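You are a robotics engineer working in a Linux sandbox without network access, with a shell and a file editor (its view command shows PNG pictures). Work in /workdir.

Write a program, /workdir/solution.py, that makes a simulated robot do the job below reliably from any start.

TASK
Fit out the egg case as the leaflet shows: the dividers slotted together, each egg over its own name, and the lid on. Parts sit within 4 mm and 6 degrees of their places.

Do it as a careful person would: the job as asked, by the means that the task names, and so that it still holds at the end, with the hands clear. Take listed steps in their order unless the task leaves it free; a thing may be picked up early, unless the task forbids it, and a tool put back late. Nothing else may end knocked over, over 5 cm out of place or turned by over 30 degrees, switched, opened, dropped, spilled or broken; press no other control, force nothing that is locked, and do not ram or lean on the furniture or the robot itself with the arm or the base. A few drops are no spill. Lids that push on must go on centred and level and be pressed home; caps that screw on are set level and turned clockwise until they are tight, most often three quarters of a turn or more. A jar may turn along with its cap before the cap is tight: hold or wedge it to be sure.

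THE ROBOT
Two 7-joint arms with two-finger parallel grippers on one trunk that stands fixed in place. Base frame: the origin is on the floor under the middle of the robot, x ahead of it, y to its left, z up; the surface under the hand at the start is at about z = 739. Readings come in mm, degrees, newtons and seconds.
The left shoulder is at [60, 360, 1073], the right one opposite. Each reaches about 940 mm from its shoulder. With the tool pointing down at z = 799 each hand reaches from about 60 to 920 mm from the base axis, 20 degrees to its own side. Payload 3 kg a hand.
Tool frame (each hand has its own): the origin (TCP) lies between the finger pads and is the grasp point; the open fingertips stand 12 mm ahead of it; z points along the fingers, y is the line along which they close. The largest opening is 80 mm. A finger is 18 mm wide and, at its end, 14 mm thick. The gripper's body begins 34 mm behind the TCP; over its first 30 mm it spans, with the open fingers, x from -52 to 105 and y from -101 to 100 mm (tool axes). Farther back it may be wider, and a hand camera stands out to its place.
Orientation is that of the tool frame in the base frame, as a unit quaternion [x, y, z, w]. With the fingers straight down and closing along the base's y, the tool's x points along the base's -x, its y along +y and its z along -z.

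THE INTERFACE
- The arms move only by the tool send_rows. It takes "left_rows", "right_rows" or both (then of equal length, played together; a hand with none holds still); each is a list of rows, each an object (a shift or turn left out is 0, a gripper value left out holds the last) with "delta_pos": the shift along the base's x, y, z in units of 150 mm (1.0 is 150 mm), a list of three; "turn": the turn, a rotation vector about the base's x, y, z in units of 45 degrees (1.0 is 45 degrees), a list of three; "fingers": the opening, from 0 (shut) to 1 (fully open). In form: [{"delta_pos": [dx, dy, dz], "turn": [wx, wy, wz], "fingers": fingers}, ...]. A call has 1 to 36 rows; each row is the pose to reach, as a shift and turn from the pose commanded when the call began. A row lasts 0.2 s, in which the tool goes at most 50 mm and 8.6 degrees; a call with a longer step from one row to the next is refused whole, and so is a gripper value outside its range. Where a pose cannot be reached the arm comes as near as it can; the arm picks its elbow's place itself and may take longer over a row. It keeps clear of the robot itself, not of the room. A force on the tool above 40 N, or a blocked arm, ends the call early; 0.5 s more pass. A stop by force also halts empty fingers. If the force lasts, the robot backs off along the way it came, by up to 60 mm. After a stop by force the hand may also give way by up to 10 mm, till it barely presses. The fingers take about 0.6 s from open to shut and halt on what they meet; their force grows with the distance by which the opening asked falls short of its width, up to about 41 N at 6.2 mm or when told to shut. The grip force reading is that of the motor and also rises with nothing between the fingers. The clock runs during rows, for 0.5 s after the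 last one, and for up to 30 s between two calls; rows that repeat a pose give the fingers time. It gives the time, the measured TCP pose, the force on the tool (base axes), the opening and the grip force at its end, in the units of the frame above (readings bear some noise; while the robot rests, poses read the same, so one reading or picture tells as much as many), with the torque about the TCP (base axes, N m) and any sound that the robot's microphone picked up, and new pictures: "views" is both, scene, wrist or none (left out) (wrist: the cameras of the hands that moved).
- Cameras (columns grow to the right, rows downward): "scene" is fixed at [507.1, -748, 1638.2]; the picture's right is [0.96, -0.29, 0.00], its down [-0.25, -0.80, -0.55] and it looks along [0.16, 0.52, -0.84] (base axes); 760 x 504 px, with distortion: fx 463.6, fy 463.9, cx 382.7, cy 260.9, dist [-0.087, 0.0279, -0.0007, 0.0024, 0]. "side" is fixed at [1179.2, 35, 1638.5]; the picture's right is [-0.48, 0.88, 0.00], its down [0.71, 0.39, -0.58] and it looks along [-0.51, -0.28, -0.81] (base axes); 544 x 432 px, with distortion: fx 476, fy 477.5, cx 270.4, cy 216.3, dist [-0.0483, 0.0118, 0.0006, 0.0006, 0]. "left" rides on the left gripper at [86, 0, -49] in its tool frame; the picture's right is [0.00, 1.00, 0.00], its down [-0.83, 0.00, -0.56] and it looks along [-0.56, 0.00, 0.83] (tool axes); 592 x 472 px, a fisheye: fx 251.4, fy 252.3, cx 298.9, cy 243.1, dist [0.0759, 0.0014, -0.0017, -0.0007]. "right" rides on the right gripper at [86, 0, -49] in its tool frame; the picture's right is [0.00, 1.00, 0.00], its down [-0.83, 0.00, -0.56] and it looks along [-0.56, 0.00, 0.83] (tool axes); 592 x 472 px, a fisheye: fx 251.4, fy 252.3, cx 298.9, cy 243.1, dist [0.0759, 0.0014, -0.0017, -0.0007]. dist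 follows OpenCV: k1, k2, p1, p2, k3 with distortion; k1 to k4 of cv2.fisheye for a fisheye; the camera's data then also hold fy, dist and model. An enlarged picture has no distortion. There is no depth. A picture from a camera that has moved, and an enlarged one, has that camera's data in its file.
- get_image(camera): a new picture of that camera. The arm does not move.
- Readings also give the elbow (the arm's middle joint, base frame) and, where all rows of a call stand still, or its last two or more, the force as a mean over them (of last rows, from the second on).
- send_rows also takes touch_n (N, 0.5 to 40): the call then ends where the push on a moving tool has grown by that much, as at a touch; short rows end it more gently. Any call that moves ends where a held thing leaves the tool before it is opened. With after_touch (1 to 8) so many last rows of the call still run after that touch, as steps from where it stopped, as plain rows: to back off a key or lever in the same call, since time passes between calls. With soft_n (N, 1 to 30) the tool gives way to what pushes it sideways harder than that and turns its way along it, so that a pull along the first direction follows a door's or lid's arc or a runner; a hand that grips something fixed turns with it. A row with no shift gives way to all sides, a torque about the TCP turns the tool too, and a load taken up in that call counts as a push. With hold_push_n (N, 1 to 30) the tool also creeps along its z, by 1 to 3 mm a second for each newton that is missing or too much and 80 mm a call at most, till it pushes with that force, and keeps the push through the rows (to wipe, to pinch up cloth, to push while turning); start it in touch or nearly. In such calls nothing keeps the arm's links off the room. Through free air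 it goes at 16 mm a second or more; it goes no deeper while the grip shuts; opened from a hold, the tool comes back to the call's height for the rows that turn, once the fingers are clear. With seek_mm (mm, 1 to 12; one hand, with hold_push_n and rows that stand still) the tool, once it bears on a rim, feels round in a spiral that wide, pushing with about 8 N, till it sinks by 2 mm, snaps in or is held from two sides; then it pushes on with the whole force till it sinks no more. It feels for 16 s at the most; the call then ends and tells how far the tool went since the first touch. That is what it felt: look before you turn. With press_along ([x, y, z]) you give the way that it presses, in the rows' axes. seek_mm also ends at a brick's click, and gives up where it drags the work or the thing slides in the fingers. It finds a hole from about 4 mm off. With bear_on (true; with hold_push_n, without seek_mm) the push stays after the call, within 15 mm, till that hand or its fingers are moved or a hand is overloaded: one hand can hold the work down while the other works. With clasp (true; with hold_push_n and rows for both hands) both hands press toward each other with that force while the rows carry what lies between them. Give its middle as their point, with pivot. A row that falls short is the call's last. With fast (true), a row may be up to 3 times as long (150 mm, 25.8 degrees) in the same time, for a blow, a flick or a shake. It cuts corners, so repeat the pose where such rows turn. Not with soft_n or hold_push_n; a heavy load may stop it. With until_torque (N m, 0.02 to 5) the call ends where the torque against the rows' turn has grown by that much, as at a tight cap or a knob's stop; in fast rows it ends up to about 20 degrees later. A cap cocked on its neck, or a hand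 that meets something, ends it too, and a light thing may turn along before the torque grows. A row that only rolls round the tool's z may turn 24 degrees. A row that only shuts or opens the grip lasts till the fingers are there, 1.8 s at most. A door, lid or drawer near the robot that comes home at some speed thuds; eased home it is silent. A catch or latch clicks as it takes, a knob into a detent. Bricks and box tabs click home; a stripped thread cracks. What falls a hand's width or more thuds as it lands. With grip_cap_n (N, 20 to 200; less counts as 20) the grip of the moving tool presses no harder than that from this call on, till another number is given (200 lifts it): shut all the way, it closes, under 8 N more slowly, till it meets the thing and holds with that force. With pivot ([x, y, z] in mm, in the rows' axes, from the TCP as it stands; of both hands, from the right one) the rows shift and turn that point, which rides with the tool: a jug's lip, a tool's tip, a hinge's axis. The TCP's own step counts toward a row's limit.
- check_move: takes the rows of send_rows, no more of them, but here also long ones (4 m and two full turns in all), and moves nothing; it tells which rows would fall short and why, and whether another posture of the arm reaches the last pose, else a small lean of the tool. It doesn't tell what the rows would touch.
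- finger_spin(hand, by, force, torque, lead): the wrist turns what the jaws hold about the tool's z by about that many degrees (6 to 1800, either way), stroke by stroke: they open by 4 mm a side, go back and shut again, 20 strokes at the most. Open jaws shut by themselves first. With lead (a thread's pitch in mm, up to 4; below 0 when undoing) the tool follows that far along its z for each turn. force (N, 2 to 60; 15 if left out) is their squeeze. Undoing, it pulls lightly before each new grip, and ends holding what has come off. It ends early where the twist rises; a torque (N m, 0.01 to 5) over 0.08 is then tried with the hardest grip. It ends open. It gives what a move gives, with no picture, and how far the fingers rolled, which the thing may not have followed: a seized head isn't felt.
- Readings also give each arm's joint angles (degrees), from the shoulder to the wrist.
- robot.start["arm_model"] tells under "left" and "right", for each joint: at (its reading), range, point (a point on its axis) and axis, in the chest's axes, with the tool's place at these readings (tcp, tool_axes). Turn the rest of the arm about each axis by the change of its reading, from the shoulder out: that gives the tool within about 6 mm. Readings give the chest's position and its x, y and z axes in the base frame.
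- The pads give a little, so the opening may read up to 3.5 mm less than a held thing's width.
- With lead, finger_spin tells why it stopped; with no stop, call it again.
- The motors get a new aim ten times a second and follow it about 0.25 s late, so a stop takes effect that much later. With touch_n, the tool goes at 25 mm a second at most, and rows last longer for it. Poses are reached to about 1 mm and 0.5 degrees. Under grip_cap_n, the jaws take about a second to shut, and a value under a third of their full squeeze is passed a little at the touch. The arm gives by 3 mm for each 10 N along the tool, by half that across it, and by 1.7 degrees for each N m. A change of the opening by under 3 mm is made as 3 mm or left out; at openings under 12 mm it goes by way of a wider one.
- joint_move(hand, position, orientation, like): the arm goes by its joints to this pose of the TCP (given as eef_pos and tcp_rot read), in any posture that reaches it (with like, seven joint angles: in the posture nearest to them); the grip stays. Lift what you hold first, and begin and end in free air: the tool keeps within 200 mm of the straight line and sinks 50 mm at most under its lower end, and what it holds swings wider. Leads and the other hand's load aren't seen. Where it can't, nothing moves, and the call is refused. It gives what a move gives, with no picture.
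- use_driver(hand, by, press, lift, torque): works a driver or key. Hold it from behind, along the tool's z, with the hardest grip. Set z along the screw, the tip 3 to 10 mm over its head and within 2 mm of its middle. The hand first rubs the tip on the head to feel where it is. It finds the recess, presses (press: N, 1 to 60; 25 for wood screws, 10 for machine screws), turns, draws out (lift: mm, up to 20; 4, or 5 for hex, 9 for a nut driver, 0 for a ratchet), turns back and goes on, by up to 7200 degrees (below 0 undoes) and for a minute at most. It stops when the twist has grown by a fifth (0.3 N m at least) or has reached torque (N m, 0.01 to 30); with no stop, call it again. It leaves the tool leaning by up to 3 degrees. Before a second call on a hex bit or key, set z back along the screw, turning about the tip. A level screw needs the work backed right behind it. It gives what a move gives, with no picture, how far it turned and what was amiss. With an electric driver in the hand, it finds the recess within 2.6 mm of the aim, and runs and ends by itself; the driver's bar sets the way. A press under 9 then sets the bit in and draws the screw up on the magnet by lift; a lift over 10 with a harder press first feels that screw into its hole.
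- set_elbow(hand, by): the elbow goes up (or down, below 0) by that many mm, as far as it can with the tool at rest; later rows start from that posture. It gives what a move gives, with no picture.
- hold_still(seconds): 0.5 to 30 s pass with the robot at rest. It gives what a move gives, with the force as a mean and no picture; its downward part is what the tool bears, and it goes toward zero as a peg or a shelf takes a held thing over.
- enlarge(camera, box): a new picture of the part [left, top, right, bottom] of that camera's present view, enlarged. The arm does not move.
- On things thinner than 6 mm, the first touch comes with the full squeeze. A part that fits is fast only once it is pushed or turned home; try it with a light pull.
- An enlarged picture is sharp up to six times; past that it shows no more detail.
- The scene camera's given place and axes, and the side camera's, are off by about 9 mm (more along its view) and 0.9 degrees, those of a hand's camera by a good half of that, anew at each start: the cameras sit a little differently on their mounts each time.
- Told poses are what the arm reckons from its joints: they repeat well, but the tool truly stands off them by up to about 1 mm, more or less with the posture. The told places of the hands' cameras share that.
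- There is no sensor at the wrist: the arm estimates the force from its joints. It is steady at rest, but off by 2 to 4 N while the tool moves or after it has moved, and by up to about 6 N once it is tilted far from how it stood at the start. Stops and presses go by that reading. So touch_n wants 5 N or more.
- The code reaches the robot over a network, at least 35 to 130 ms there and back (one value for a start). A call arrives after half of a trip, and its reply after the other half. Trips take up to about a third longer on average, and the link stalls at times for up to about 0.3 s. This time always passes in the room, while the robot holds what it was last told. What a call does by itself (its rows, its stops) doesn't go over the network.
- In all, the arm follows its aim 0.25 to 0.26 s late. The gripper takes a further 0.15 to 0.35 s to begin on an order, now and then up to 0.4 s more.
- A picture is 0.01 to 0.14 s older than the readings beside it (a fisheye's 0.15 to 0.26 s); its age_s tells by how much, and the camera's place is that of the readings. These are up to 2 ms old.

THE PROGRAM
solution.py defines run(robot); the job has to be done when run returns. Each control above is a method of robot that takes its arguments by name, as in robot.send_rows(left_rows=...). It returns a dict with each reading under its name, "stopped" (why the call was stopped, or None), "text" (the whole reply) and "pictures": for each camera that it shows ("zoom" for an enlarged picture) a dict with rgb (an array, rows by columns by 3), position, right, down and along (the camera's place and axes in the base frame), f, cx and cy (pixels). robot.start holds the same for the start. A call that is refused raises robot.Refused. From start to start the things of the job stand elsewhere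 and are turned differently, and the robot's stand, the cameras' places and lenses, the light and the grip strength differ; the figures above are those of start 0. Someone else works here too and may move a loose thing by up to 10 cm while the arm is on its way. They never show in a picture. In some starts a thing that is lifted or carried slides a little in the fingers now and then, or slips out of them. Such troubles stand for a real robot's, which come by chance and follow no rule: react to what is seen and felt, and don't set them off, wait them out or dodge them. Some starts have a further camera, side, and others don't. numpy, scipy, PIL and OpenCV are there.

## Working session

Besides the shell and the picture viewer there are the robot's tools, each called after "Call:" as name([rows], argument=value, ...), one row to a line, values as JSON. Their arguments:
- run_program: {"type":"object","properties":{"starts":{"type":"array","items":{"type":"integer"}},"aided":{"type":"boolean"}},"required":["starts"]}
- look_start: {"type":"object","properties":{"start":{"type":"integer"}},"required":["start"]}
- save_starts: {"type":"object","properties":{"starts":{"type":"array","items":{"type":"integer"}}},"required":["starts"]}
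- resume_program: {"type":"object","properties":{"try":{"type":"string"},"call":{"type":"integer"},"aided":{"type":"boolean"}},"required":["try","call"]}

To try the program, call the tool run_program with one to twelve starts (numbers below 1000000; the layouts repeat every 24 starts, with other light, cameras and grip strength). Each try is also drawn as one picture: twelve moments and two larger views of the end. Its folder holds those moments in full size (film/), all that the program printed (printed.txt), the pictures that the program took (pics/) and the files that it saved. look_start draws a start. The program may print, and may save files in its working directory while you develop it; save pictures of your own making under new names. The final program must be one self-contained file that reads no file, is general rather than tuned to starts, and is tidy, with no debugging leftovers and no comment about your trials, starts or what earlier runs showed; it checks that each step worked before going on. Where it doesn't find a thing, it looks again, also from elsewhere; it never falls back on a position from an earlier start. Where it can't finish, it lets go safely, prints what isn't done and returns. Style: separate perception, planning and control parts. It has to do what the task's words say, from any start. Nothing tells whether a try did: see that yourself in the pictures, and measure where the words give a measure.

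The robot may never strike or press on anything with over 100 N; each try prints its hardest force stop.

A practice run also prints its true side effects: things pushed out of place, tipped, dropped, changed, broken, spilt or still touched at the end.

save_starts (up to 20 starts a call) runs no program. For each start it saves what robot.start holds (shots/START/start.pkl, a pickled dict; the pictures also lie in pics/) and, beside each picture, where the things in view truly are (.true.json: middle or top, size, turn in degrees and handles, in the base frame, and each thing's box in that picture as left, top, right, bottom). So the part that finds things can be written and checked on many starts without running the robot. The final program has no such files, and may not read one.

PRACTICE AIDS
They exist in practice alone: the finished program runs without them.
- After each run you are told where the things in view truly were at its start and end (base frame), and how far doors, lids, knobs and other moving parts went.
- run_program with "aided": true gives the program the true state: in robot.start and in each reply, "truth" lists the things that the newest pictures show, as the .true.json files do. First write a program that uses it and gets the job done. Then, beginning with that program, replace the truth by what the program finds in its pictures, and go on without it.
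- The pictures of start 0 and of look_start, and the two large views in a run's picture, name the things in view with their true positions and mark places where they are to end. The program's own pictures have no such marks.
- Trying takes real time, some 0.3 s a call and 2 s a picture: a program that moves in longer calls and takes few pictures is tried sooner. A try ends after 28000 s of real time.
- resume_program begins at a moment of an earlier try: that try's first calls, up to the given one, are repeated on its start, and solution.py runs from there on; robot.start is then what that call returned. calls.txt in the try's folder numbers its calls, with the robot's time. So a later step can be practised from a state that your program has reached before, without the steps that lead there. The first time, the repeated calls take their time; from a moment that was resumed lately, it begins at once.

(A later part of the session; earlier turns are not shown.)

```bash
cd /workdir && cat src/20_vision.py
```

```text
# =============================================================================
# Perception: pictures, and fitting shapes to their edges
# =============================================================================

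# The told axes of a hand's camera in the tool frame, as columns.
CAMERA_AXES = Rotation.from_matrix(
    [[0, -0.827, -0.5622], [1, 0, 0], [0, -0.5622, 0.827]]).as_matrix()


def told_camera_pose(picture):
    pose = frame(picture["position"])
    axes = np.column_stack([picture["right"], picture["down"], picture["along"]])
    pose[:3, :3] = Rotation.from_matrix(axes).as_matrix()
    return pose


class Lens:
    """Maps points in a camera's axes to the pixels of one of its pictures."""

    def __init__(self, picture):
        self.focal = np.array([picture["f"], picture.get("fy", picture["f"])], float)
        self.centre = np.array([picture["cx"], picture["cy"]], float)
        self.model, self.dist = picture.get("model"), picture.get("dist")
        self.size = np.array(picture["rgb"].shape[1::-1])

    def project(self, points):
        across, depth = points[..., :2], points[..., 2:]
        if self.model == "fisheye":
            radius = length(across)[..., None] + 1e-9
            angle = np.arctan2(radius, depth)
            flat = across / radius * angle * np.polyval([*self.dist[::-1], 1], angle ** 2)
        else:
            flat = across / np.maximum(depth, 1e-3)
            if self.model == "radial":
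                k1, k2, p1, p2 = self.dist[:4]
                square = np.minimum(np.sum(flat ** 2, axis=-1, keepdims=True), 4.0)
                skew = np.array([p2, p1])
                flat = (flat * (1 + k1 * square + k2 * square ** 2 + 2 * (flat @ skew)[..., None])
                        + square * skew)
        return flat * self.focal + self.centre

    def shows(self, points, border=3):
        pixels = self.project(points)
        inside = np.all((pixels > border) & (pixels < self.size - 1 - border), axis=-1)
        return inside & (unit(points)[..., 2] > 0.45)

    def box_round(self, points):
        """The part of the picture to enlarge so as to see the points, but not its very rim."""
        flat = points[:, :2] / np.maximum(points[:, 2:], 1.0)
        limit = np.array([1.4, 1.12])
        low = np.clip(flat.min(axis=0) - 0.04, -limit, limit - 0.3)
        high = np.clip(flat.max(axis=0) + 0.04, low + 0.1, limit)
        pixels = np.clip(self.project(block(*zip(low, high), (1,))), 0, self.size - 1)
        return [int(value) for value in (*pixels.min(axis=0), *pixels.max(axis=0))]


class View:
    """A picture, the pose of its camera and what of the robot stands in the way."""

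    def __init__(self, picture, pose, tool=None, screens=()):
        self.image = picture["rgb"].astype(np.float32)
        self.lens = Lens(picture)
        self.pose, self.tool, self.screens = pose, tool, list(screens)

    def project(self, points):
        return self.lens.project(apply(inverse(self.pose), points))

    def sample(self, pixels):
        """The colours at these pixels, in an array of any shape."""
        grid = pixels.reshape(-1, pixels.shape[-2], 2).astype(np.float32)
        colours = cv2.remap(self.image, grid, None, cv2.INTER_LINEAR,
                            borderMode=cv2.BORDER_REPLICATE)
        return colours.reshape(*pixels.shape[:-1], 3)

    def sees(self, points, screens=()):
        """Which of the points are in the picture and behind none of the (shape, pose) pairs."""
        seen = self.lens.shows(apply(inverse(self.pose), points))
        for shape, pose in [*self.screens, *screens]:
            back = inverse(pose)
            seen[seen] = ~shape.hides(apply(back, self.pose[:3, 3]), apply(back, points[seen]), 1.0)
        return seen


class EdgeScan:
    """How strongly a picture changes across the expected edges of one shape.

    `place` maps the parameters being fitted to the shape's pose in the camera's
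    axes. Each edge piece gets a profile of STEPS steps to either side of it.
    """
    STEPS = 32

    def __init__(self, view, edges, place, values, spread):
        pose = place(values)
        points = edges[:, :3]

        def pixels_of(at, shift=0.0):
            return view.lens.project(apply(at, points + shift))

        pixels = pixels_of(pose)
        along = pixels_of(pose, edges[:, 3:6]) - pixels
        normals = unit(along)[:, ::-1] * (1, -1)
        outward = np.sum((pixels_of(pose, 0.3 * edges[:, 6:9]) - pixels) * normals, axis=1)
        normals *= np.where(outward < 0, -1, 1)[:, None]
        slopes = np.column_stack([
            np.sum((pixels_of(place(values + 0.01 * axis)) - pixels) * normals, axis=1) / 0.01
            for axis in np.eye(len(values))])
        step = np.maximum(0.3, 2.2 * length(slopes * spread) / self.STEPS)
        offsets = np.arange(-self.STEPS, self.STEPS + 1) * step[:, None]
        strip = pixels[:, None] + offsets[..., None] * normals[:, None]
        colours = np.mean([view.sample(strip + share * along[:, None])
                           for share in np.linspace(-1, 1, 7)], axis=0)
        blur = max(0.7, 0.8 / np.median(step))
        change = ndimage.gaussian_filter1d(colours, blur, axis=1, order=1, mode="nearest")
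        level = ndimage.gaussian_filter1d(colours.mean(axis=2), 20, axis=1, mode="nearest")
        change *= (np.maximum(3.5 / step[:, None], 2.5 * blur) / (level + 15))[..., None]
        bright = change.mean(axis=2)
        strength = np.hypot(bright, 1.5 * length(change - bright[..., None]))
        self.strength = np.where(bright * edges[:, 9:] < -0.02, 0.15 * strength, strength)
        self.slopes = slopes / step[:, None]
        per_mm = view.lens.focal[0] / length(apply(pose, points))
        self.noise = np.hypot(0.4, 0.15 * per_mm) / step


def edge_peaks(strength):
    """Worth (0 to 1) and exact place of the local maxima along each profile."""
    left, middle, right = strength[:, :-2], strength[:, 1:-1], strength[:, 2:]
    strongest = ndimage.maximum_filter1d(middle, 15, axis=1)
    peak = (middle >= left) & (middle > right) & (middle > 0.4 * strongest)
    worth = np.where(peak, middle ** 2 / (middle ** 2 + 0.1 ** 2), 0.0)
    worth *= 0.75 + 0.25 * np.minimum(middle / 0.5, 1.0)
    offset = np.where(peak, 0.5 * (left - right) / np.minimum(left - 2 * middle + right, -1e-9), 0)
    return worth, np.arange(middle.shape[1]) - middle.shape[1] // 2 + offset


def best_shift(worth, slopes, noise, spread):
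    """The change of the parameters that lays most edges on peaks, by an annealed search."""
    random = np.random.default_rng(0)
    tries = random.normal(size=(1500, len(spread))) * spread
    rows, middle = np.arange(len(worth)), worth.shape[1] // 2
    gaps = np.arange(-12, 13)
    around = np.lib.stride_tricks.sliding_window_view(np.pad(worth, ((0, 0), (12, 12))), 25, axis=1)
    stiffness = slopes.T @ slopes / len(slopes)
    for width in (5.0, 4.0, 3.0, 2.2, 1.6, 1.2, 0.9, 0.7):
        widths = np.hypot(width, noise)[:, None, None]
        field = (around * np.exp(-0.5 * (gaps / widths) ** 2)).max(axis=2)
        field[:, [0, -1]] = 0
        places = np.clip(np.rint(tries @ slopes.T).astype(int) + middle, 0, 2 * middle)
        scores = field[rows, places].mean(axis=1) - 0.004 * np.sum((tries / spread) ** 2, axis=1)
        best = tries[np.argsort(-scores)[:40]]
        scatter = np.linalg.inv(stiffness * len(spread) / width ** 2 + np.diag(6 / spread ** 2))
        jitter = random.multivariate_normal(0 * spread, scatter, 800)
        tries = np.vstack([best, np.repeat(best, 20, axis=0) + jitter])
    return best[0]


def fit_edges(sightings, spread):
    """Fit parameters, expected within `spread` of zero, to edges in pictures.

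    `sightings(values)` lists (view, edges, place). Returns the values and the
    share of the edges that were found where these values put them.
    """
    spread = np.array(spread, float)
    values, quality = np.zeros(len(spread)), 0.0
    for scale in (1.0, 0.25, 0.05):
        scans = [EdgeScan(view, edges, place, values, spread * scale)
                 for view, edges, place in sightings(values) if len(edges)]
        if sum(len(scan.noise) for scan in scans) < 12:
            return values, 0.0
        worth, places = edge_peaks(np.vstack([scan.strength for scan in scans]))
        slopes = np.vstack([scan.slopes for scan in scans])
        noise = np.concatenate([scan.noise for scan in scans])
        shift = best_shift(worth, slopes, noise, spread * scale) if scale > 0.1 else 0 * spread
        noise, rows = np.hypot(noise, 0.4), np.arange(len(worth))
        for _ in range(6):
            misses = (places - (slopes @ shift)[:, None]) / noise[:, None]
            support = worth * np.exp(-misses ** 2 / 8)
            chosen = support.argmax(axis=1)
            weighted = slopes.T * support[rows, chosen] / noise ** 2
            shift = np.linalg.solve(weighted @ slopes + np.diag(4 / spread ** 2),
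                                    weighted @ places[rows, chosen] - 4 * values / spread ** 2)
        values, quality = values + shift, support[rows, chosen].mean()
    return values, quality


def fit_pose(shape, guess, views, spread, screens=(), axes=None):
    """The pose near the guess at which the shape fits the views, and the fit's quality.

    `spread` gives the doubt in x, y, z and in the turns about them, in the frame
    `axes` (by default that of the guess); 0 holds that part of the pose.
    """
    axes = guess if axes is None else axes
    spread = np.array(spread, float)
    free, rest = np.eye(6)[spread > 0], inverse(axes) @ guess

    def pose_at(values):
        change = values @ free
        return axes @ frame(change[:3], change[3:]) @ rest

    def sightings(values):
        pose = pose_at(values)
        for view in views:
            edges = shape.edges(apply(inverse(pose), view.pose[:3, 3]))
            yield (view, edges[view.sees(apply(pose, edges[:, :3]), screens)],
                   lambda at, back=inverse(view.pose): back @ pose_at(at))

    values, quality = fit_edges(sightings, spread[spread > 0])
    return pose_at(values), quality


def fit_mount(mount, finger_view, opening, case_views, case):
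    """Where a hand's camera truly sits in the tool frame, and where the empty case stands.

    The pads tie the camera to the tool; the case, seen from several poses of the
    hand, gives its direction.
    """
    pads = hand_shape(opening).fixed_edges

    def mount_at(values):
        return frame(values[:3], values[3:6]) @ mount

    def case_at(values):
        return case @ frame(values[6:9], values[9] * Z)

    def fit_pads(shift):
        offset = np.r_[CAMERA_AXES @ shift, 0, 0, 0]
        sighting = (finger_view, pads, lambda at: inverse(mount_at(at + offset)))
        values, quality = fit_edges(lambda _: [sighting], (4, 4, 4, 0.4, 0.1, 0.4))
        return values + offset, quality

    def all_seen(values):
        yield finger_view, pads, lambda at: inverse(mount_at(at))
        for view in case_views:
            view.pose = view.tool @ mount_at(values)
            edges = CASE.edges(apply(inverse(case_at(values)), view.pose[:3, 3]))
            yield (view, edges[view.sees(apply(case_at(values), edges[:, :3]))],
                   lambda at, tool=view.tool: inverse(tool @ mount_at(at)) @ case_at(at))

    shifts = block((-4, 4), (-4, 4), range(-24, 25, 8))  # the doubt is greatest along the view
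    values, pad_quality = max(map(fit_pads, shifts), key=lambda fit: fit[1])
    mount = mount_at(values)
    case_views[0].pose = case_views[0].tool @ mount
    case, quality = fit_pose(CASE, case, case_views[:1], (8, 8, 8, 0, 0, 3))
    for doubt in (1.5, 0.8, 0.4):
        values, quality = fit_edges(all_seen, doubt * np.repeat((0.4, 0.6, 2, 0.6), (3, 3, 3, 1)))
        mount, case = mount_at(values), case_at(values)
    return mount, case, min(quality, pad_quality)
```

```bash
cd /workdir && cat src/25_search.py
```

```text
# =============================================================================
# Perception: searching the table
# =============================================================================

DIRECTIONS = 24


def brightening(image, crisp=False):
    """For each direction, how clearly an image gets brighter that way at each pixel.

    If `crisp`, only the middle of a sharp edge counts, and no soft shadow.
    """
    down, right = np.gradient(cv2.GaussianBlur(np.log(image + 15), None, 0.7), axis=(0, 1))
    slopes = down + 1j * right
    slope = np.take_along_axis(slopes, np.abs(slopes).argmax(axis=2)[..., None], 2)[..., 0]
    steep, heading = np.abs(slope), np.angle(slope)
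    if crisp:
        steep = 3 * np.maximum(steep - 1.2 * cv2.GaussianBlur(steep, None, 2.0), 0)
    clear = steep ** 2 / (steep ** 2 + 0.035 ** 2)
    angles = np.arange(DIRECTIONS, dtype=np.float32) * 2 * np.pi / DIRECTIONS
    return np.array([clear * np.exp(14 * (np.cos(heading - angle) - 1)) for angle in angles])


def widened(layer, reach):
    square = np.ones((2 * round(reach) + 1,) * 2, np.uint8)
    return cv2.GaussianBlur(cv2.dilate(layer, square), None, reach)


class PlanView:
    """The edges in some views, laid out on level planes as if seen from straight above."""
    CORNER, SIZE, CELL = np.array([340.0, -780.0]), (230, 390), 4.0

    def __init__(self, views, table):
        self.views, self.table, self.layers = views, table, {}

    def laid_out(self, view, height):
        cells = np.moveaxis(np.mgrid[:2 * self.SIZE[0], :2 * self.SIZE[1], :1], 0, -1)[:, :, 0]
        points = cells * self.CELL / 2 + (*self.CORNER, self.table + height)
        return [widened(layer, 1.0)[::2, ::2]
                for layer in brightening(view.sample(view.project(points)))]

    def layer(self, height):
        if height not in self.layers:
            self.layers[height] = np.max([self.laid_out(view, height) for view in self.views], 0)
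        return self.layers[height]

    def match(self, edges, yaw):
        """How well level edges, turned by the yaw, fit with their origin at each cell."""
        turned = frame(turn=yaw * Z)
        cells = np.rint(apply(turned, edges[:, :3]) / self.CELL).astype(int)
        outward = apply(turned, edges[:, 6:9])
        ways = np.rint(np.arctan2(outward[:, 1], outward[:, 0]) / (2 * np.pi) * DIRECTIONS)
        pad = np.abs(cells[:, :2]).max() + 1
        total = np.zeros(np.add(self.SIZE, 2 * pad), np.float32)
        for (x, y, z), way, beyond in zip(cells, ways.astype(int), edges[:, 9]):
            layer = self.layer(z // 2 * 2 * self.CELL)
            brighter = layer[way % DIRECTIONS]
            darker = layer[(way + DIRECTIONS // 2) % DIRECTIONS]
            total[pad - x:-pad - x, pad - y:-pad - y] += (
                brighter if beyond > 0 else darker if beyond < 0 else np.maximum(brighter, darker))
        return total[pad:-pad, pad:-pad] / len(edges)

    def candidates(self, edges, yaws, count, apart):
        """The best (score, pose) pairs for a thing that stands on the table."""
        scores = np.array([self.match(edges, yaw) for yaw in yaws])
        best = scores.max(axis=0)
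        peaks = np.argwhere(best == ndimage.maximum_filter(best, int(2 * apart / self.CELL) | 1))
        peaks = sorted(map(tuple, peaks), key=lambda cell: -best[cell])[:count]
        return [(best[cell], frame((*(self.CORNER + self.CELL * np.array(cell)), self.table),
                                   yaws[scores[(..., *cell)].argmax()] * Z)) for cell in peaks]


def likely_poses(shape, plans, count, contents=()):
    """The poses, best first, at which the plans suggest that a shape stands.

    `contents` lists (shape, offset) pairs of what stands in it.
    """
    edges, yaws = [shape.from_above], np.arange(-180, 0, 3)
    for inner, offset in contents:
        edges.append(inner.from_above[inner.from_above[:, 2] > 0] + np.r_[offset, np.zeros(7)])
    if isinstance(shape, EggShape):
        yaws = [0]
    elif shape is RACK:
        yaws = np.arange(-180, 180, 4)
    elif shape is LEAFLET:
        edges = [shape.fixed_edges]
    found = [each for plan in plans for each in plan.candidates(np.vstack(edges), yaws, count, 20)]
    poses = []
    for _, pose in sorted(found, key=lambda each: -each[0]):
        if all(length(pose[:2, 3] - other[:2, 3]) > 20 for other in poses):
            poses.append(pose)
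    return poses[:count]


class StrayEdges:
    """The edges in a view that none of the known (shape, pose) pairs accounts for."""

    def __init__(self, view, known, point):
        self.view = view
        per_mm = view.lens.focal[0] / length(point - view.pose[:3, 3])
        stray = np.ones(view.image.shape[:2], np.float32)
        for shape, pose in known:
            edges = shape.edges(apply(inverse(pose), view.pose[:3, 3]))
            middles, halves = self.pieces(edges[view.sees(apply(pose, edges[:, :3]))], pose)
            ends = np.stack([middles - 2 * halves, middles + 2 * halves], axis=1)
            cv2.polylines(stray, list(ends.astype(np.int32)), False, 0, int(2 + 1.5 * per_mm))
            if shape is LEAFLET:  # full of lines
                points = apply(inverse(view.pose) @ pose, shape.wireframe)
                pixels = view.lens.project(points[unit(points)[:, 2] > 0.2]).astype(np.int32)
                if len(pixels):
                    cv2.fillConvexPoly(stray, cv2.convexHull(pixels), 0)
        layers = np.maximum(*np.split(brightening(view.image, crisp=True), 2)) * stray
        self.within = functools.lru_cache(maxsize=1)(lambda reach: np.array(
            [np.pad(widened(layer, max(reach * per_mm, 0.8)), 1) for layer in layers]))

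    def pieces(self, edges, poses):
        seen = inverse(self.view.pose) @ poses
        middles, ends = (self.view.lens.project(apply_each(seen, points)) + 0.5
                         for points in (edges[:, :3], edges[:, :3] + edges[:, 3:6]))
        return middles, ends - middles

    def score(self, edges, poses, reach):
        """For each of the poses, the share of the edges that lie within reach of stray ones."""
        layers, (middles, halves) = self.within(reach), self.pieces(edges, poses)
        ways = np.rint(np.arctan2(-halves[..., 1], halves[..., 0]) / np.pi * len(layers))
        cells = np.clip(middles + 1, 0, np.subtract(layers.shape[:0:-1], 1)).astype(int)
        return layers[ways.astype(int) % len(layers), cells[..., 1], cells[..., 0]].mean(axis=-1)


class FallSite:
    """Some views of where a thing fell, near an upright pose on the table."""

    def __init__(self, shape, place, views, known):
        self.shape, self.place, self.views, self.known = shape, place, views, known
        self.strays = [StrayEdges(view, known, place[:3, 3]) for view in views]
        self.random = np.random.default_rng(0)
        self.edges = self.random.permutation(shape.sketch) - np.r_[shape.middle, np.zeros(7)]

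    def scores(self, middles, count, reach):
        """How well the thing fits in all the views with its middle at each of these poses."""
        return np.mean([np.sqrt(stray.score(self.edges[:count], middles, reach))
                        for stray in self.strays], axis=0) ** 2

    def guesses(self, doubt):
        """Likely poses, best first: the best of many random ones climb to where they fit."""
        shape, random, best = self.shape, self.random, []
        spread = (doubt, doubt, 30, 10 if shape is LID else 100, 10, 25)
        for _ in range(80):
            draws = random.standard_t(3, (5000, 6)) * spread
            draws[:, 2] = abs(draws[:, 2])
            poses = self.place @ frames(draws[:, :3], draws[:, 3:])
            best += list(poses[np.argsort(-self.scores(poses, 20, 3.0))[:5]])
        for reach in np.repeat((3.0, 2.0, 1.2, 0.7), 6):
            steps = random.standard_t(2, (40, 6)) * (random.random((40, 6)) < 0.5) * reach
            steps *= np.r_[4, 1, 1.5, np.degrees(1.5 / shape.leverage)] * np.arange(40)[:, None] / 25
            poses = np.array(best)[:, None] @ frames(steps[:, :3], steps[:, 3:])
            worth = self.scores(poses, 60, reach)
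            best = poses[np.arange(len(poses)), worth.argmax(axis=1)]
            best = best[np.argsort(-worth.max(axis=1))[:round(0.93 * len(best))]]
        distinct = []
        for pose in best:
            if all(length((pose - other)[:3, 3]) + 12 * length(np.cross(pose[:3, 2], other[:3, 2])) > 5
                   for other in distinct):
                distinct.append(pose)
        return [pose @ frame(-shape.middle) for pose in distinct]

    def fit(self, guess):
        """The pose near a guess that fits the views, and a quality that discounts known edges."""
        middle = frame(self.shape.middle)
        spread = np.r_[3, 2, 2, np.degrees(2 / self.shape.leverage)]
        pose, quality = fit_pose(self.shape, guess, self.views, spread, self.known, guess @ middle)
        stray = self.scores(pose @ middle, None, 0.7)
        dbg('      cand', apply(pose, self.shape.middle), tilt_of(pose).round(), round(quality, 2), round(stray, 2))
        return pose, min(quality, 0.38 + stray)

    def best_fit(self, doubt):
        def best_of(guesses):
            return max(map(self.fit, guesses), key=lambda fit: fit[1])

        pose, _ = best_of(self.guesses(doubt)[:8])
        pose, quality = best_of(pose @ change for change in lookalikes(self.shape))
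        if pose[:3, 0] @ self.place[:3, 0] < 0 and not isinstance(self.shape, EggShape):
            pose = pose @ frame(turn=180 * Z)  # the same, but the way round that it was
        return pose, quality


def lookalikes(shape):
    """Changes of a shape's pose that leave most of its edges where they were."""
    shifts = (0, -CELL_PITCH, CELL_PITCH) if shape is LONG_DIVIDER else (0,)
    yaws = range(0, 360, 20) if isinstance(shape, EggShape) else (0,)
    for shift, yaw, flip in itertools.product(shifts, yaws, (0, 180)):
        yield frame(shape.middle + shift * X, flip * X) @ frame(-shape.middle, yaw * Z)


def rolls_to_fill(hold, opening):
    """The turns about its length after which a held divider is about as wide as the opening."""
    rolls = np.arange(-100, 101, 10)
    across = (hold @ frames(0 * Z, rolls[:, None] * X))[:, 1, 1:3]
    misses = abs(abs(across) @ (DIVIDER_THICKNESS, DIVIDER_HEIGHT) - opening)
    return rolls[misses < misses.min() + 2.5]


def colour_at(view, points):
    return np.median(view.sample(view.project(points)), axis=0)


def tint(view, points, whites):
    """A colour, judged against white nearby and counting hue more than brightness."""
    ratio = np.log((colour_at(view, points) + 4) / (colour_at(view, whites) + 4))
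    return ratio - 0.6 * ratio.mean()


def egg_tint(view, pose):
    eye = apply(inverse(pose), view.pose[:3, 3])
    near_side = circle(48)[circle(48) @ unit(eye * (1, 1, 0)) > 0.35]
    crown = 25 * Z + np.vstack([circle(12) * radius for radius in (2, 4, 6)])
    return tint(view, apply(pose, crown), apply(pose, BOX_HEIGHT * Z + 17 * near_side))


def dot_tints(views, case):
    """The tint of each dot in the empty case, from the views that show it best."""
    tints = []
    for dot in DOTS:
        spot, paper = apply(case, dot + 2 * circle(8)), apply(case, dot + 8 * circle(16))
        shown = np.array([view.sees(paper, [(CASE, case)]).mean() for view in views])
        tints.append(np.median([tint(view, spot, paper) for view in
                                itertools.compress(views, shown == shown.max())], axis=0))
    return np.array(tints)


def label_agreement(view, pose, screens):
    """How far what shows of the box's side is light and dark as this pose would have it."""
    around = circle(48)
    wall = apply(pose, BOX_RADIUS * around[:, None] + np.arange(4, 18)[:, None] * Z)
    slant = np.sum(unit(view.pose[:3, 3] - wall[:, 4]) * (around @ pose[:3, :3].T), axis=1)
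    shown = (slant > 0.12) & view.sees(wall[:, 4], screens)
    if not shown.any():
        return 0.0
    cotton = colour_at(view, apply(pose, BOX_HEIGHT * Z + 17 * around[shown])).mean()
    light = view.sample(view.project(wall[shown])).mean(axis=2)
    black, label = np.median(light.min(axis=1)), np.percentile(light[:, :8], 70, axis=1)
    agrees = (label > black + 0.3 * (cotton - black)) == (around[shown, 1] < -0.64)
    return np.sum(2 * agrees - 1) / len(around)


def fit_egg(shape, place, view, screens):
    """The pose and fit quality of an egg that stands about there, turned any way."""
    guesses = [place @ frame(turn=yaw * Z) for yaw in range(0, 360, 40)]
    agreement = np.array([label_agreement(view, guess, screens) for guess in guesses])
    fits = [fit_pose(shape, guess, [view], (3, 3, 0, 0, 0, 15), screens)
            for guess in itertools.compress(guesses, agreement > agreement.max() - 0.25)]
    return max(fits, key=lambda fit: fit[1] + 0.6 * label_agreement(view, fit[0], screens))


Sighting = collections.namedtuple("Sighting", "view place tint")  # of an egg not yet named


def name_eggs(shapes, dots, sightings, screens):
    """Match sightings to eggs by colour and size: (index of the egg, pose, quality, tint)."""
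    tints = np.array([sighting.tint for sighting in sightings])
    costs = length(dots[:, None] - dots.mean(axis=0) - tints + tints.mean(axis=0))
    likely = costs < 0.15 + np.maximum(costs.min(axis=0), costs.min(axis=1)[:, None])

    @functools.lru_cache(maxsize=None)
    def fit(egg, seen):
        return fit_egg(shapes[egg], sightings[seen].place, sightings[seen].view, screens)

    for egg, seen in np.argwhere(likely):
        costs[egg, seen] -= 2 * (fit(egg, seen)[1] - 0.5)
    return [(egg, *fit(egg, seen), tints[seen])
            for egg, seen in zip(*linear_sum_assignment(costs))]
```

```bash
cd /workdir && cat src/30_bench.py src/40_reach.py src/45_grasps.py src/50_planner.py
```

```text
# =============================================================================
# Perception: what is known to stand where
# =============================================================================

class Thing:
    def __init__(self, name, shape, seats=()):
        self.name, self.shape = name, shape
        self.seats = list(seats)  # its possible places, in the frame of the case
        self.pose = None          # unknown until it has been seen
        self.home = None          # the rack or the case, while it stands in one
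        self.lost = False         # it has fallen and has not been seen since
        self.askew = False        # it lies otherwise than upright on the table
        self.tint = None          # an egg's colour

    @property
    def is_egg(self):
        return isinstance(self.shape, EggShape)

    @property
    def is_divider(self):
        return isinstance(self.shape, DividerShape)


class Bench:
    """The things of the job. `parts` lists those to be fitted, in the order of work."""

    def __init__(self):
        self.table = 739.0   # its height: the told one, until it has been measured
        self.outline = None  # round the part of the table that is known to bear things
        self.case, self.rack = Thing("case", CASE), Thing("rack", RACK)
        self.leaflet = Thing("leaflet", LEAFLET)
        self.dividers = [Thing("long divider", LONG_DIVIDER, [frame(CASE_FLOOR * Z)])]
        for name, x in (("middle", 0), ("left", -CELL_PITCH), ("right", CELL_PITCH)):
            seats = [frame((x, 0, CASE_FLOOR), yaw * Z) for yaw in (90, -90)]
            self.dividers.append(Thing(name + " short divider", SHORT_DIVIDER, seats))
        self.eggs = [Thing(name + " egg", shape, [frame(cell)])
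                     for (name, shape), cell in zip(EGGS.items(), CELLS)]
        self.lid = Thing("lid", LID, [frame((CASE_RIM - LID_LIP) * Z)])
        # Within a row the middle eggs go first, the smaller one ahead: that leaves
        # the fingers most room.
        eggs = sorted(self.eggs, key=lambda egg: (
            -egg.seats[0][1, 3], abs(egg.seats[0][0, 3]), egg.shape.half_length))
        self.parts = [*self.dividers, *eggs, self.lid]
        self.things = [self.case, self.rack, self.leaflet, *self.parts]

    def others(self, *left_out):
        """The (shape, pose) pairs of everything that has been seen, but for these."""
        return [(thing.shape, thing.pose) for thing in self.things
                if thing.pose is not None and thing not in left_out]

    def contents(self, holder):
        return [part for part in self.parts if part.home is holder]

    def update(self, thing, pose):
        """Note a thing's new pose; what stands in it goes along."""
        for part in self.contents(thing):
            part.pose = pose @ inverse(thing.pose) @ part.pose
        thing.pose = pose

    def note_found(self, thing, pose):
        """Note how a thing lies after a fall. It may have come to rest at its very place."""
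        self.update(thing, pose)
        thing.lost = False
        thing.home = self.case if thing.seats and self.is_seated(thing) else None
        corners = thing.shape.corners
        off_level = length(apply(pose, corners) - apply(levelled(pose, self.table), corners))
        thing.askew = not thing.home and off_level.max() > 3.0

    @contextlib.contextmanager
    def supposing(self, thing, pose):
        """Have a thing stand elsewhere for a while, to plan with."""
        true_pose = thing.pose
        self.update(thing, pose)
        yield
        self.update(thing, true_pose)

    def is_seated(self, part):
        """Whether a part's pose is near enough to its place in the case."""
        if part is self.lid:  # it hides the case, but lies this low only with its lip inside
            corners = apply(part.pose, block(*((-half, half) for half in CASE_OUT), (LID_LIP,)))
            return abs(corners[:, 2] - self.case.pose[2, 3] - CASE_RIM).max() < 3.5
        steps = [step_between(self.case.pose @ seat @ frame(part.shape.middle),
                              part.pose @ frame(part.shape.middle)) for seat in part.seats]
        shift, turn = min(steps, key=lambda step: length(step[1]))
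        if part.shape is LONG_DIVIDER and length(shift[:2]) + abs(turn[2]) > 3.0:
            return False  # an end stands beside its groove
        return length(shift) < 3.8 and length(turn) < 5.5

# =============================================================================
# Planning: what an arm reaches
# =============================================================================

DOWN = frame(turn=180 * Y)  # fingers down, camera toward the robot


def tool_pose(position, yaw=0.0, lean=(0, 0, 0)):
    """The tool pointing down, turned by the yaw and then leaned by a rotation vector."""
    return frame(position, lean) @ frame(turn=yaw * Z) @ DOWN


def lean_of(tool):
    return unit(np.cross(tool[:3, 2], Z)) * (180 - tilt_of(tool))


class Reach:
    """The limits of one arm, taken from the robot's own model of it."""

    def __init__(self, start, side):
        model = start["arm_model"][side]
        joints = np.array(model["point"], float)
        shoulder, elbow, wrist = joints[1], joints[3], joints[5]
        fingers = np.array(model["tool_axes"][2], float)
        self.shoulder = shoulder + start["chest position"]
        self.upper_arm, self.forearm = length(elbow - shoulder), length(wrist - elbow)
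        self.hand = (model["tcp"] - wrist) @ fingers
        self.crank = length(model["tcp"] - wrist - self.hand * fingers)
        low, high = model["range"][6]
        self.easy_twist = -(low + high) / 2 * np.sign(model["axis"][6] @ fingers)
        self.twist_range = (high - low) / 2

    def bearing(self, tools):
        away = tools[..., :3, 3] - self.shoulder
        return np.degrees(np.arctan2(away[..., 1], away[..., 0]))

    def twist(self, tools):
        """How far the last joint stands from the middle of its range."""
        upright = tools @ DOWN
        yaw = np.arctan2(upright[..., 1, 0] - upright[..., 0, 1],
                         upright[..., 0, 0] + upright[..., 1, 1])
        return wrapped(np.degrees(yaw) - self.bearing(tools) - self.easy_twist)

    def yaw(self, tools):
        """The tool's yaw, counted on past half a turn the way the wrist has to go."""
        return self.bearing(tools) + self.easy_twist + self.twist(tools)

    def slack(self, tools):
        """How much further the arm could stretch at each pose; below 0 if it can't get there."""
        fingers = tools[..., :3, 2]
        flange = tools[..., :3, 3] - self.hand * fingers - self.shoulder
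        wrist = flange - self.crank * unit(np.cross(fingers, np.cross(flange, fingers)))
        span = length(wrist)
        at_wrist = (span ** 2 + self.forearm ** 2 - self.upper_arm ** 2) / (2 * span * self.forearm)
        bend = np.degrees(np.arccos(np.sum(unit(wrist) * fingers, axis=-1))
                          - np.arccos(np.clip(at_wrist, -1, 1)))
        in_range = (0 < bend) & (bend < 150) & (abs(self.twist(tools)) < self.twist_range - 15)
        return np.where(in_range, self.upper_arm + self.forearm - span, -100.0)

    def strain(self, tools, least_slack=4.0):
        """A cost that grows toward the arm's limits and is endless beyond them."""
        slack = self.slack(tools)
        cost = 150 / (abs(slack) + 3) + 3 * (self.twist(tools) / 150) ** 4
        return np.where(slack > least_slack, cost, np.inf)

# =============================================================================
# Planning: grasps and clearances
# =============================================================================

# `tool` is the tool's pose in the thing's frame, `width` what lies between the pads.
Grasp = collections.namedtuple("Grasp", "tool width cost")
# How much wider than the thing the fingers stand.
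APPROACH_GAP, RELEASE_GAP, HANDOVER_GAP = 8.0, 3.0, 12.0


def grasp_at(point, width, yaw, pitch=0, roll=0, depth=0.0, cost=0.0):
    """The grasp that has a point of the thing `depth` ahead of the TCP, between the pads.

    The pitch leans the hand away from its camera, the roll toward one finger.
    """
    on_pad = depth * np.array([-0.5 * np.sin(np.radians(pitch)), 0, 1])
    tool = (frame(point, yaw * Z) @ frame(turn=roll * X) @ frame(turn=pitch * Y)
            @ DOWN @ frame(-on_pad))
    return Grasp(tool, width, cost + abs(pitch) / 10)


def egg_grasps(shape):
    """Grasps along and across the egg, each as deep as the box lets the fingertips go."""
    own_box = [(shape.box_alone, np.eye(4))]
    ways = [(2 * shape.half_length, 90, 0)]
    ways += [(2 * shape.half_width, 0, roll) for roll in (-12, -6, 0, 6, 12)]
    for (width, yaw, roll), flip, pitch in itertools.product(ways, (0, 180), range(-15, 46, 15)):
        for depth in range(4, 9):
            grasp = grasp_at(shape.centre, width, yaw + flip, pitch, roll, depth, 1.5 * (depth - 4))
            if hand_overlap(grasp.tool, width, own_box, 1.0) < 0:
                yield grasp
                break


def box_grasps():
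    for yaw, pitch in itertools.product(range(0, 360, 15), (0, 20, 35, 45)):
        yield grasp_at(9 * Z, 2 * BOX_RADIUS, yaw, pitch, depth=5.5, cost=-3)


def divider_grasps(shape):
    """Grasps from the top; on a short divider they leave room for the long one."""
    places = (0, -26, 26, -72, 72) if shape is LONG_DIVIDER else (-13.5, 13.5)
    for place, yaw, pitch, height in itertools.product(places, (0, 180), (0, 12, 24), (20, 23, 26)):
        yield grasp_at((place, 0, height), DIVIDER_THICKNESS, yaw, pitch,
                       cost=abs(place) / 8 + (height - 20) / 2 + pitch / 6)


def edge_grasps(shape, pose):
    """Grasps from above across a divider that lies on its side at this pose."""
    up = pose[2, :3] * (0, 1, 1)
    level = axes_at(shape.middle, np.cross(up, X), up)
    _, half_width, half_height = apply(inverse(level), shape.corners).max(axis=0)
    places = (26, 58, 76, 94) if shape is LONG_DIVIDER else (12, 25, 38)
    for place, sign, yaw, pitch, rise in itertools.product(
            places, (-1, 1), (0, 180), (0, 15, 30, 42), (0, 1, 2)):
        grasp = grasp_at((sign * place, 0, rise + 2 - half_height), 2 * half_width, yaw, pitch,
                         depth=FINGERTIP, cost=10 + 4 * rise + place / 30)
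        yield grasp._replace(tool=level @ grasp.tool)


def handover_grasps(shape):
    """Grasps by the top anywhere along a divider that is held in the air."""
    places = np.linspace(-1, 1, 8) * (shape.half_length - 11)
    for place, yaw, pitch in itertools.product(places, (0, 180), (-15, 0, 15, 30, 45)):
        yield grasp_at((place, 0, 20), DIVIDER_THICKNESS, yaw, pitch, cost=abs(place) / 20)


def attitude(shape, grasp):
    """How low and at what roll a thing in this grasp comes onto the table."""
    pose, tool = np.eye(4), grasp.tool
    if isinstance(shape, DividerShape):
        across = tool[:3, 1] * (0, 1, 1) * np.sign(np.cross(tool[:3, 1], X) @ tool[:3, 2])
        pose = inverse(axes_at(0 * Z, across, np.cross(X, across)))
    hand = apply(pose @ tool, hand_shape(round(grasp.width + APPROACH_GAP)).corners)
    return shifted(pose, -min(apply(pose, shape.corners)[:, 2].min(), hand[:, 2].min() - 1.2) * Z)


def lid_grasps():
    for yaw, pitch in itertools.product(range(0, 360, 15), (0, 15, 30, 40, 48)):
        yield grasp_at((KNOB_FOOT + 4) * Z, 2 * KNOB_RADIUS, yaw, pitch,
                       depth=max(0, pitch - 30) / 3, cost=2 * abs(np.cos(np.radians(yaw))))


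def case_grasps():
    end, side = np.add(CASE_OUT, CASE_IN) / 2
    walls = [((x, y * side), 0) for x in (-CELL_PITCH, 0, CELL_PITCH) for y in (-1, 1)]
    walls += [((x * end, 0), 90) for x in (-1, 1)]
    for (place, along), yaw, pitch in itertools.product(walls, (0, 180), (0, 15, 30)):
        yield grasp_at((*place, CASE_RIM - 3), CASE_OUT[0] - CASE_IN[0], along + yaw, pitch,
                       cost=length(place) / 20)


@functools.lru_cache(maxsize=None)
def grasps_of(shape):
    if isinstance(shape, EggShape):
        return [*egg_grasps(shape), *box_grasps()]
    if isinstance(shape, DividerShape):
        return list(divider_grasps(shape))
    return list(lid_grasps() if shape is LID else case_grasps())


def overlap(points, obstacles, margin):
    """How far the points must rise to be clear of all the (shape, pose) pairs."""
    return max((shape.overlap(pose, points, margin + 10 * (shape is LEAFLET))
                for shape, pose in obstacles), default=-np.inf)


def hand_overlap(tool, opening, obstacles, margin):
    return overlap(apply(tool, hand_shape(round(opening)).wireframe), obstacles, margin)


def hands_clash(grasps):
    """Whether two hands would touch as each goes straight to or from its grasp of one thing."""
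    for moving, still in itertools.permutations(grasps):
        hand, other = (hand_shape(round(grasp.width + HANDOVER_GAP)) for grasp in (moving, still))
        tool = inverse(still.tool) @ moving.tool
        if other.hides(apply(tool, -5000 * Z), apply(tool, hand.wireframe), 12.0).any():
            return True
    return False


def way_in(tool):
    """The direction nearest to straight up in which the pads slide off what they held."""
    up = Z - tool[2, 1] * tool[:3, 1]
    return up / up[2]


class FloorPlan:
    """How far each spot of the table is from the nearest thing, and whether it bears."""
    CORNER, SIZE, CELL = np.array([200.0, -900.0]), (600, 900), 2.0

    def __init__(self, bench, *left_out):
        free = np.ones(self.SIZE, np.uint8)
        for shape, pose in bench.others(*left_out):
            self.fill(free, apply(pose, shape.corners))
        beyond = self.fill(np.ones(self.SIZE, np.uint8), bench.outline)
        self.room, self.overhang = (self.CELL * cv2.distanceTransform(mask, cv2.DIST_L2, 5)
                                    for mask in (free, beyond))

    def cells(self, points):
        cells = np.rint((points[..., :2] - self.CORNER) / self.CELL).astype(np.int32)
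        return np.clip(cells, 0, np.subtract(self.SIZE, 1), dtype=np.int32)

    def fill(self, mask, points):
        return cv2.fillConvexPoly(mask, cv2.convexHull(self.cells(points)[:, ::-1].copy()), 0)

    def under(self, layer, shape, poses):
        """The values of a layer under a shape, for each of a stack of poses."""
        half = shape.corners[:, :2].max(axis=0)
        foot = block(*(np.linspace(-size, size, 2 + int(size / 8)) for size in half), (0,))
        if isinstance(shape, EggShape):
            foot = BOX_RADIUS * circle(12)
        cells = self.cells(apply_each(poses, foot))
        return layer[cells[..., 0], cells[..., 1]]

# =============================================================================
# Planning: which hand takes a thing, by which grasp and to where
# =============================================================================

# `goal` is the thing's pose at the release: in the frame of the case for a
# move that `fits` a part, else in the base frame.
Move = collections.namedtuple("Move", "thing side grasp goal fits")
Seating = collections.namedtuple("Seating", "grasp seat cost")
RELAY_COST, SHIFT_COST = 12.0, 25.0
FITTING_SLACK = 12.0


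def cheapest(options, suits):
    """Of some (cost, move) pairs, the cheapest move that is possible and suits, or None."""
    return next((move for cost, move in sorted(options, key=lambda option: option[0])
                 if cost < np.inf and suits(move)), None)


class Planner:
    def __init__(self, bench, reaches):
        self.bench, self.reaches = bench, reaches
        self.seatings = functools.lru_cache(maxsize=None)(self.find_seatings)

    def find_seatings(self, part):
        """The grasps that get a part into the case, each with the lowest pose it allows.

        Walls and dividers leave the fingers no room beside an egg, so an egg is let
        go above its place. Of the grasps, those with the least fall are kept.
        """
        earlier = self.bench.parts[:self.bench.parts.index(part)]
        inside = [(CASE, np.eye(4))] + [(each.shape, each.seats[0]) for each in earlier]
        fixed = [pair for pair in inside if not isinstance(pair[0], EggShape)]
        found = []
        for grasp, seat in itertools.product(grasps_of(part.shape), part.seats):
            tool, opening = seat @ grasp.tool, grasp.width + RELEASE_GAP
            fall = max(0.0, hand_overlap(tool, opening, fixed, 0.8 if part.is_egg else 1.5),
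                       hand_overlap(tool, grasp.width, inside[len(fixed):], 0.5))
            found.append((fall, Seating(grasp, shifted(seat, fall * Z), grasp.cost + fall)))
        allowed = min(fall for fall, _ in found) + 6 * part.is_egg
        return [seating for fall, seating in found if fall <= allowed]

    def has_room(self, thing, pose, grasp):
        """Whether the open hand fits round the thing if that stands at this pose."""
        tool = pose @ grasp.tool
        hand = apply(tool, hand_shape(round(grasp.width + APPROACH_GAP)).wireframe)
        body = hand[(hand - tool[:3, 3]) @ tool[:3, 2] < -30]
        return (hand[:, 2].min() > self.bench.table + 1
                and overlap(hand, self.bench.others(thing), 1.5) < 0
                and overlap(body, [(thing.shape, pose)], 1.5) < 0)

    def fittings(self, part, poses, case):
        """The costs of taking a part from each pose into the case, by (side, seating)."""
        for (side, reach), seating in itertools.product(self.reaches.items(), self.seatings(part)):
            tool = seating.grasp.tool
            putting = seating.cost + reach.strain(case @ seating.seat @ tool, FITTING_SLACK)
            move = Move(part, side, seating.grasp, seating.seat, fits=True)
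            yield reach.strain(poses @ tool), putting, move

    def fitting(self, part, pose):
        """The best move that takes a part from a pose straight into the case, if there is one."""
        options = [(taking + putting, move)
                   for taking, putting, move in self.fittings(part, pose, self.bench.case.pose)]
        return cheapest(options, lambda move: self.has_room(part, pose, move.grasp))

    def onward(self, part, spots):
        """The least cost of taking a part from each of the spots into the case."""
        return np.min([taking + putting for taking, putting, _
                       in self.fittings(part, spots, self.bench.case.pose)], axis=0)

    def carries(self, thing, spots):
        """The costs of taking a thing to each spot, by (side, grasp)."""
        options = []
        for (side, reach), grasp in itertools.product(self.reaches.items(), grasps_of(thing.shape)):
            taking = grasp.cost + reach.strain(thing.pose @ grasp.tool)
            if taking < np.inf and self.has_room(thing, thing.pose, grasp):
                options.append((taking + reach.strain(spots @ grasp.tool), side, grasp))
        return options

    def best_carry(self, thing, spots, spot_costs, suits):
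        """The cheapest move to one of the spots that has room and suits, with its cost."""
        options = self.carries(thing, spots)
        costs = np.array([cost for cost, _, _ in options]).reshape(-1, len(spots)) + spot_costs
        for _ in range(400):
            if not np.any(costs < np.inf):
                break
            option, spot = np.unravel_index(costs.argmin(), costs.shape)
            _, side, grasp = options[option]
            if not self.has_room(thing, spots[spot], grasp):
                costs[option, spot] = np.inf
            elif not suits(spots[spot]):
                costs[:, spot] = np.inf
            else:
                return Move(thing, side, grasp, spots[spot], fits=False), costs[option, spot]
        return None, np.inf

    def spots_round(self, thing, span, step, turns):
        shifts = np.arange(-span, span + 1, step)
        changes = block(shifts, shifts, turns)
        return standing(place_of(thing.pose) + changes, self.bench.table), changes

    def relay(self, part, clear_of=None):
        """A move that sets a part down where some hand can take it on into the case."""
        plan = FloorPlan(self.bench, part)
        spots, changes = self.spots_round(part, 480, 20, np.arange(-180, 180, 30))
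        room = plan.under(plan.room, part.shape, spots).min(axis=1)
        free = (room > 10) & (plan.under(plan.overhang, part.shape, spots).max(axis=1) < 1)
        for pose in (clear_of.thing.pose, clear_of.goal) if clear_of else ():
            free &= length((spots - pose)[:, :2, 3]) > clear_of.thing.shape.radius + 80
        spots, changes, room = spots[free], changes[free], room[free]
        if not len(spots):
            return None
        costs = self.onward(part, spots) + 100 / room + length(changes) / 100
        return self.best_carry(part, spots, costs, lambda spot: self.fitting(part, spot))[0]

    def resting_place(self, thing, side, grasp):
        """The nearest free spot at which a hand can set down what it holds."""
        plan = FloorPlan(self.bench, thing)
        spots, changes = self.spots_round(thing, 400, 16, np.arange(-180, 180, 20))
        room = plan.under(plan.room, thing.shape, spots).min(axis=1)
        costs = (400 / (room + 1) + plan.under(plan.overhang, thing.shape, spots).max(axis=1)
                 + np.minimum(self.onward(thing, spots), 2 * SHIFT_COST) + length(changes) / 80)
        spots = spots @ attitude(thing.shape, grasp)
        costs += self.reaches[side].strain(spots @ grasp.tool)
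        return next((spots[best] for best in np.argsort(costs)[:400]
                     if room[best] > 4 and self.has_room(thing, spots[best], grasp)), None)

    def handover(self, divider, side, held):
        """The move by which the other hand takes a divider by its top, between the arms."""
        other = next(each for each in self.reaches if each != side)
        meetings = standing(block((520, 570, 620), (0,), (-20, 0, 20)), self.bench.table + 210)
        options = []
        for grasp in handover_grasps(divider.shape):
            tools = {side: held.tool, other: grasp.tool}
            left, right = tools["left"][:3, 2], tools["right"][:3, 2]
            angle = np.degrees(np.arccos(np.clip(left @ right, -1, 1)))
            if 65 < angle < 140:
                poses = meetings @ inverse(axes_at(0 * Z, right - left, -right - left))
                costs = sum(self.reaches[each].strain(poses @ tools[each], 30) for each in tools)
                options.append((costs.min() + grasp.cost + abs(angle - 100) / 10,
                                Move(divider, other, grasp, poses[costs.argmin()], fits=False)))
        return cheapest(options, lambda move: not hands_clash((held, move.grasp)))

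    def rescue(self, part):
        """A move that picks up a part that lies askew, so that it can be stood upright."""
        grasps = [*grasps_of(part.shape),
                  *(edge_grasps(part.shape, part.pose) if part.is_divider else ())]
        options = [(grasp.cost + reach.strain(part.pose @ grasp.tool),
                    Move(part, side, grasp, part.pose, fits=False))
                   for (side, reach), grasp in itertools.product(self.reaches.items(), grasps)]
        return cheapest(options, lambda move: self.has_room(part, part.pose, move.grasp))

    def work_at(self, spots, parts):
        """What it would cost to fit the parts with the case at each of the spots."""
        total = 0.0
        for part in parts:
            costs = [putting + (taking if part.is_divider else min(taking, RELAY_COST))
                     for taking, putting, _ in self.fittings(part, part.pose, spots)]
            best = np.min(costs, axis=0)
            # Later parts may wait for the case to be moved once more.
            total = total + (best if part is parts[0] else np.minimum(best, 3 * SHIFT_COST))
        return total

    def case_slide(self, parts, suits):
        """The slide of the case to where the parts are easiest to fit, with its cost."""
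        case = self.bench.case
        plan = FloorPlan(self.bench, case, *self.bench.contents(case))
        spots, changes = self.spots_round(case, 240, 12, np.arange(-27, 28, 9))
        room_now = plan.under(plan.room, CASE, case.pose).min()
        borne = plan.under(plan.overhang, CASE, spots).max(axis=1) < 20
        spots, changes = spots[borne], changes[borne]
        for share in np.linspace(1, 0.1, 10):
            on_the_way = standing(place_of(case.pose) + share * changes, self.bench.table)
            room = plan.under(plan.room, CASE, on_the_way).min(axis=1)
            free = room >= (12 if share == 1 else min(8, room_now - 2))
            spots, changes = spots[free], changes[free]
        if not len(spots):
            return None, np.inf
        loose = np.array([part.pose[:3, 3] for part in parts if part.is_egg]).reshape(-1, 3)
        beside = np.abs(apply_each(np.linalg.inv(spots), loose)[..., :2]) - CASE_OUT
        crowding = np.sum(np.maximum(0, 70 - length(np.maximum(beside, 0))), axis=1) / 4
        costs = self.work_at(spots, parts) + crowding + length(changes) / 15 + SHIFT_COST
        return self.best_carry(case, spots, costs, suits)

    def within_reach(self, part, spot):
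        """Whether the hands could get on with a part if the case stood at this spot."""
        with self.bench.supposing(self.bench.case, spot):
            return (self.work_at(spot, [part]) < np.inf
                    and bool((self.fitting if part.is_divider else self.carries)(part, part.pose)))

    def plain_move(self, parts):
        """A move of the first of the parts, or of the case, that gets that part on."""
        part, case = parts[0], self.bench.case
        if part.askew:
            return self.rescue(part)
        suits = functools.partial(self.within_reach, part)
        staying = self.work_at(case.pose, parts) if suits(case.pose) else np.inf
        if staying == np.inf or not self.bench.contents(case):
            move, cost = self.case_slide(parts, suits)
            if cost < staying or staying == np.inf:
                return move
        return self.fitting(part, part.pose) or self.relay(part)

    def next_move(self, parts):
        """A plain move, else one that takes a later part out of the way of a plain move."""
        if move := self.plain_move(parts):
            return move
        for other in parts[1:]:
            with self.bench.supposing(other, shifted(other.pose, -2000 * X)):
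                wanted = self.plain_move([part for part in parts if part is not other])
            if wanted and (move := self.rescue(other) if other.askew else self.relay(other, wanted)):
                return move
        return None
```

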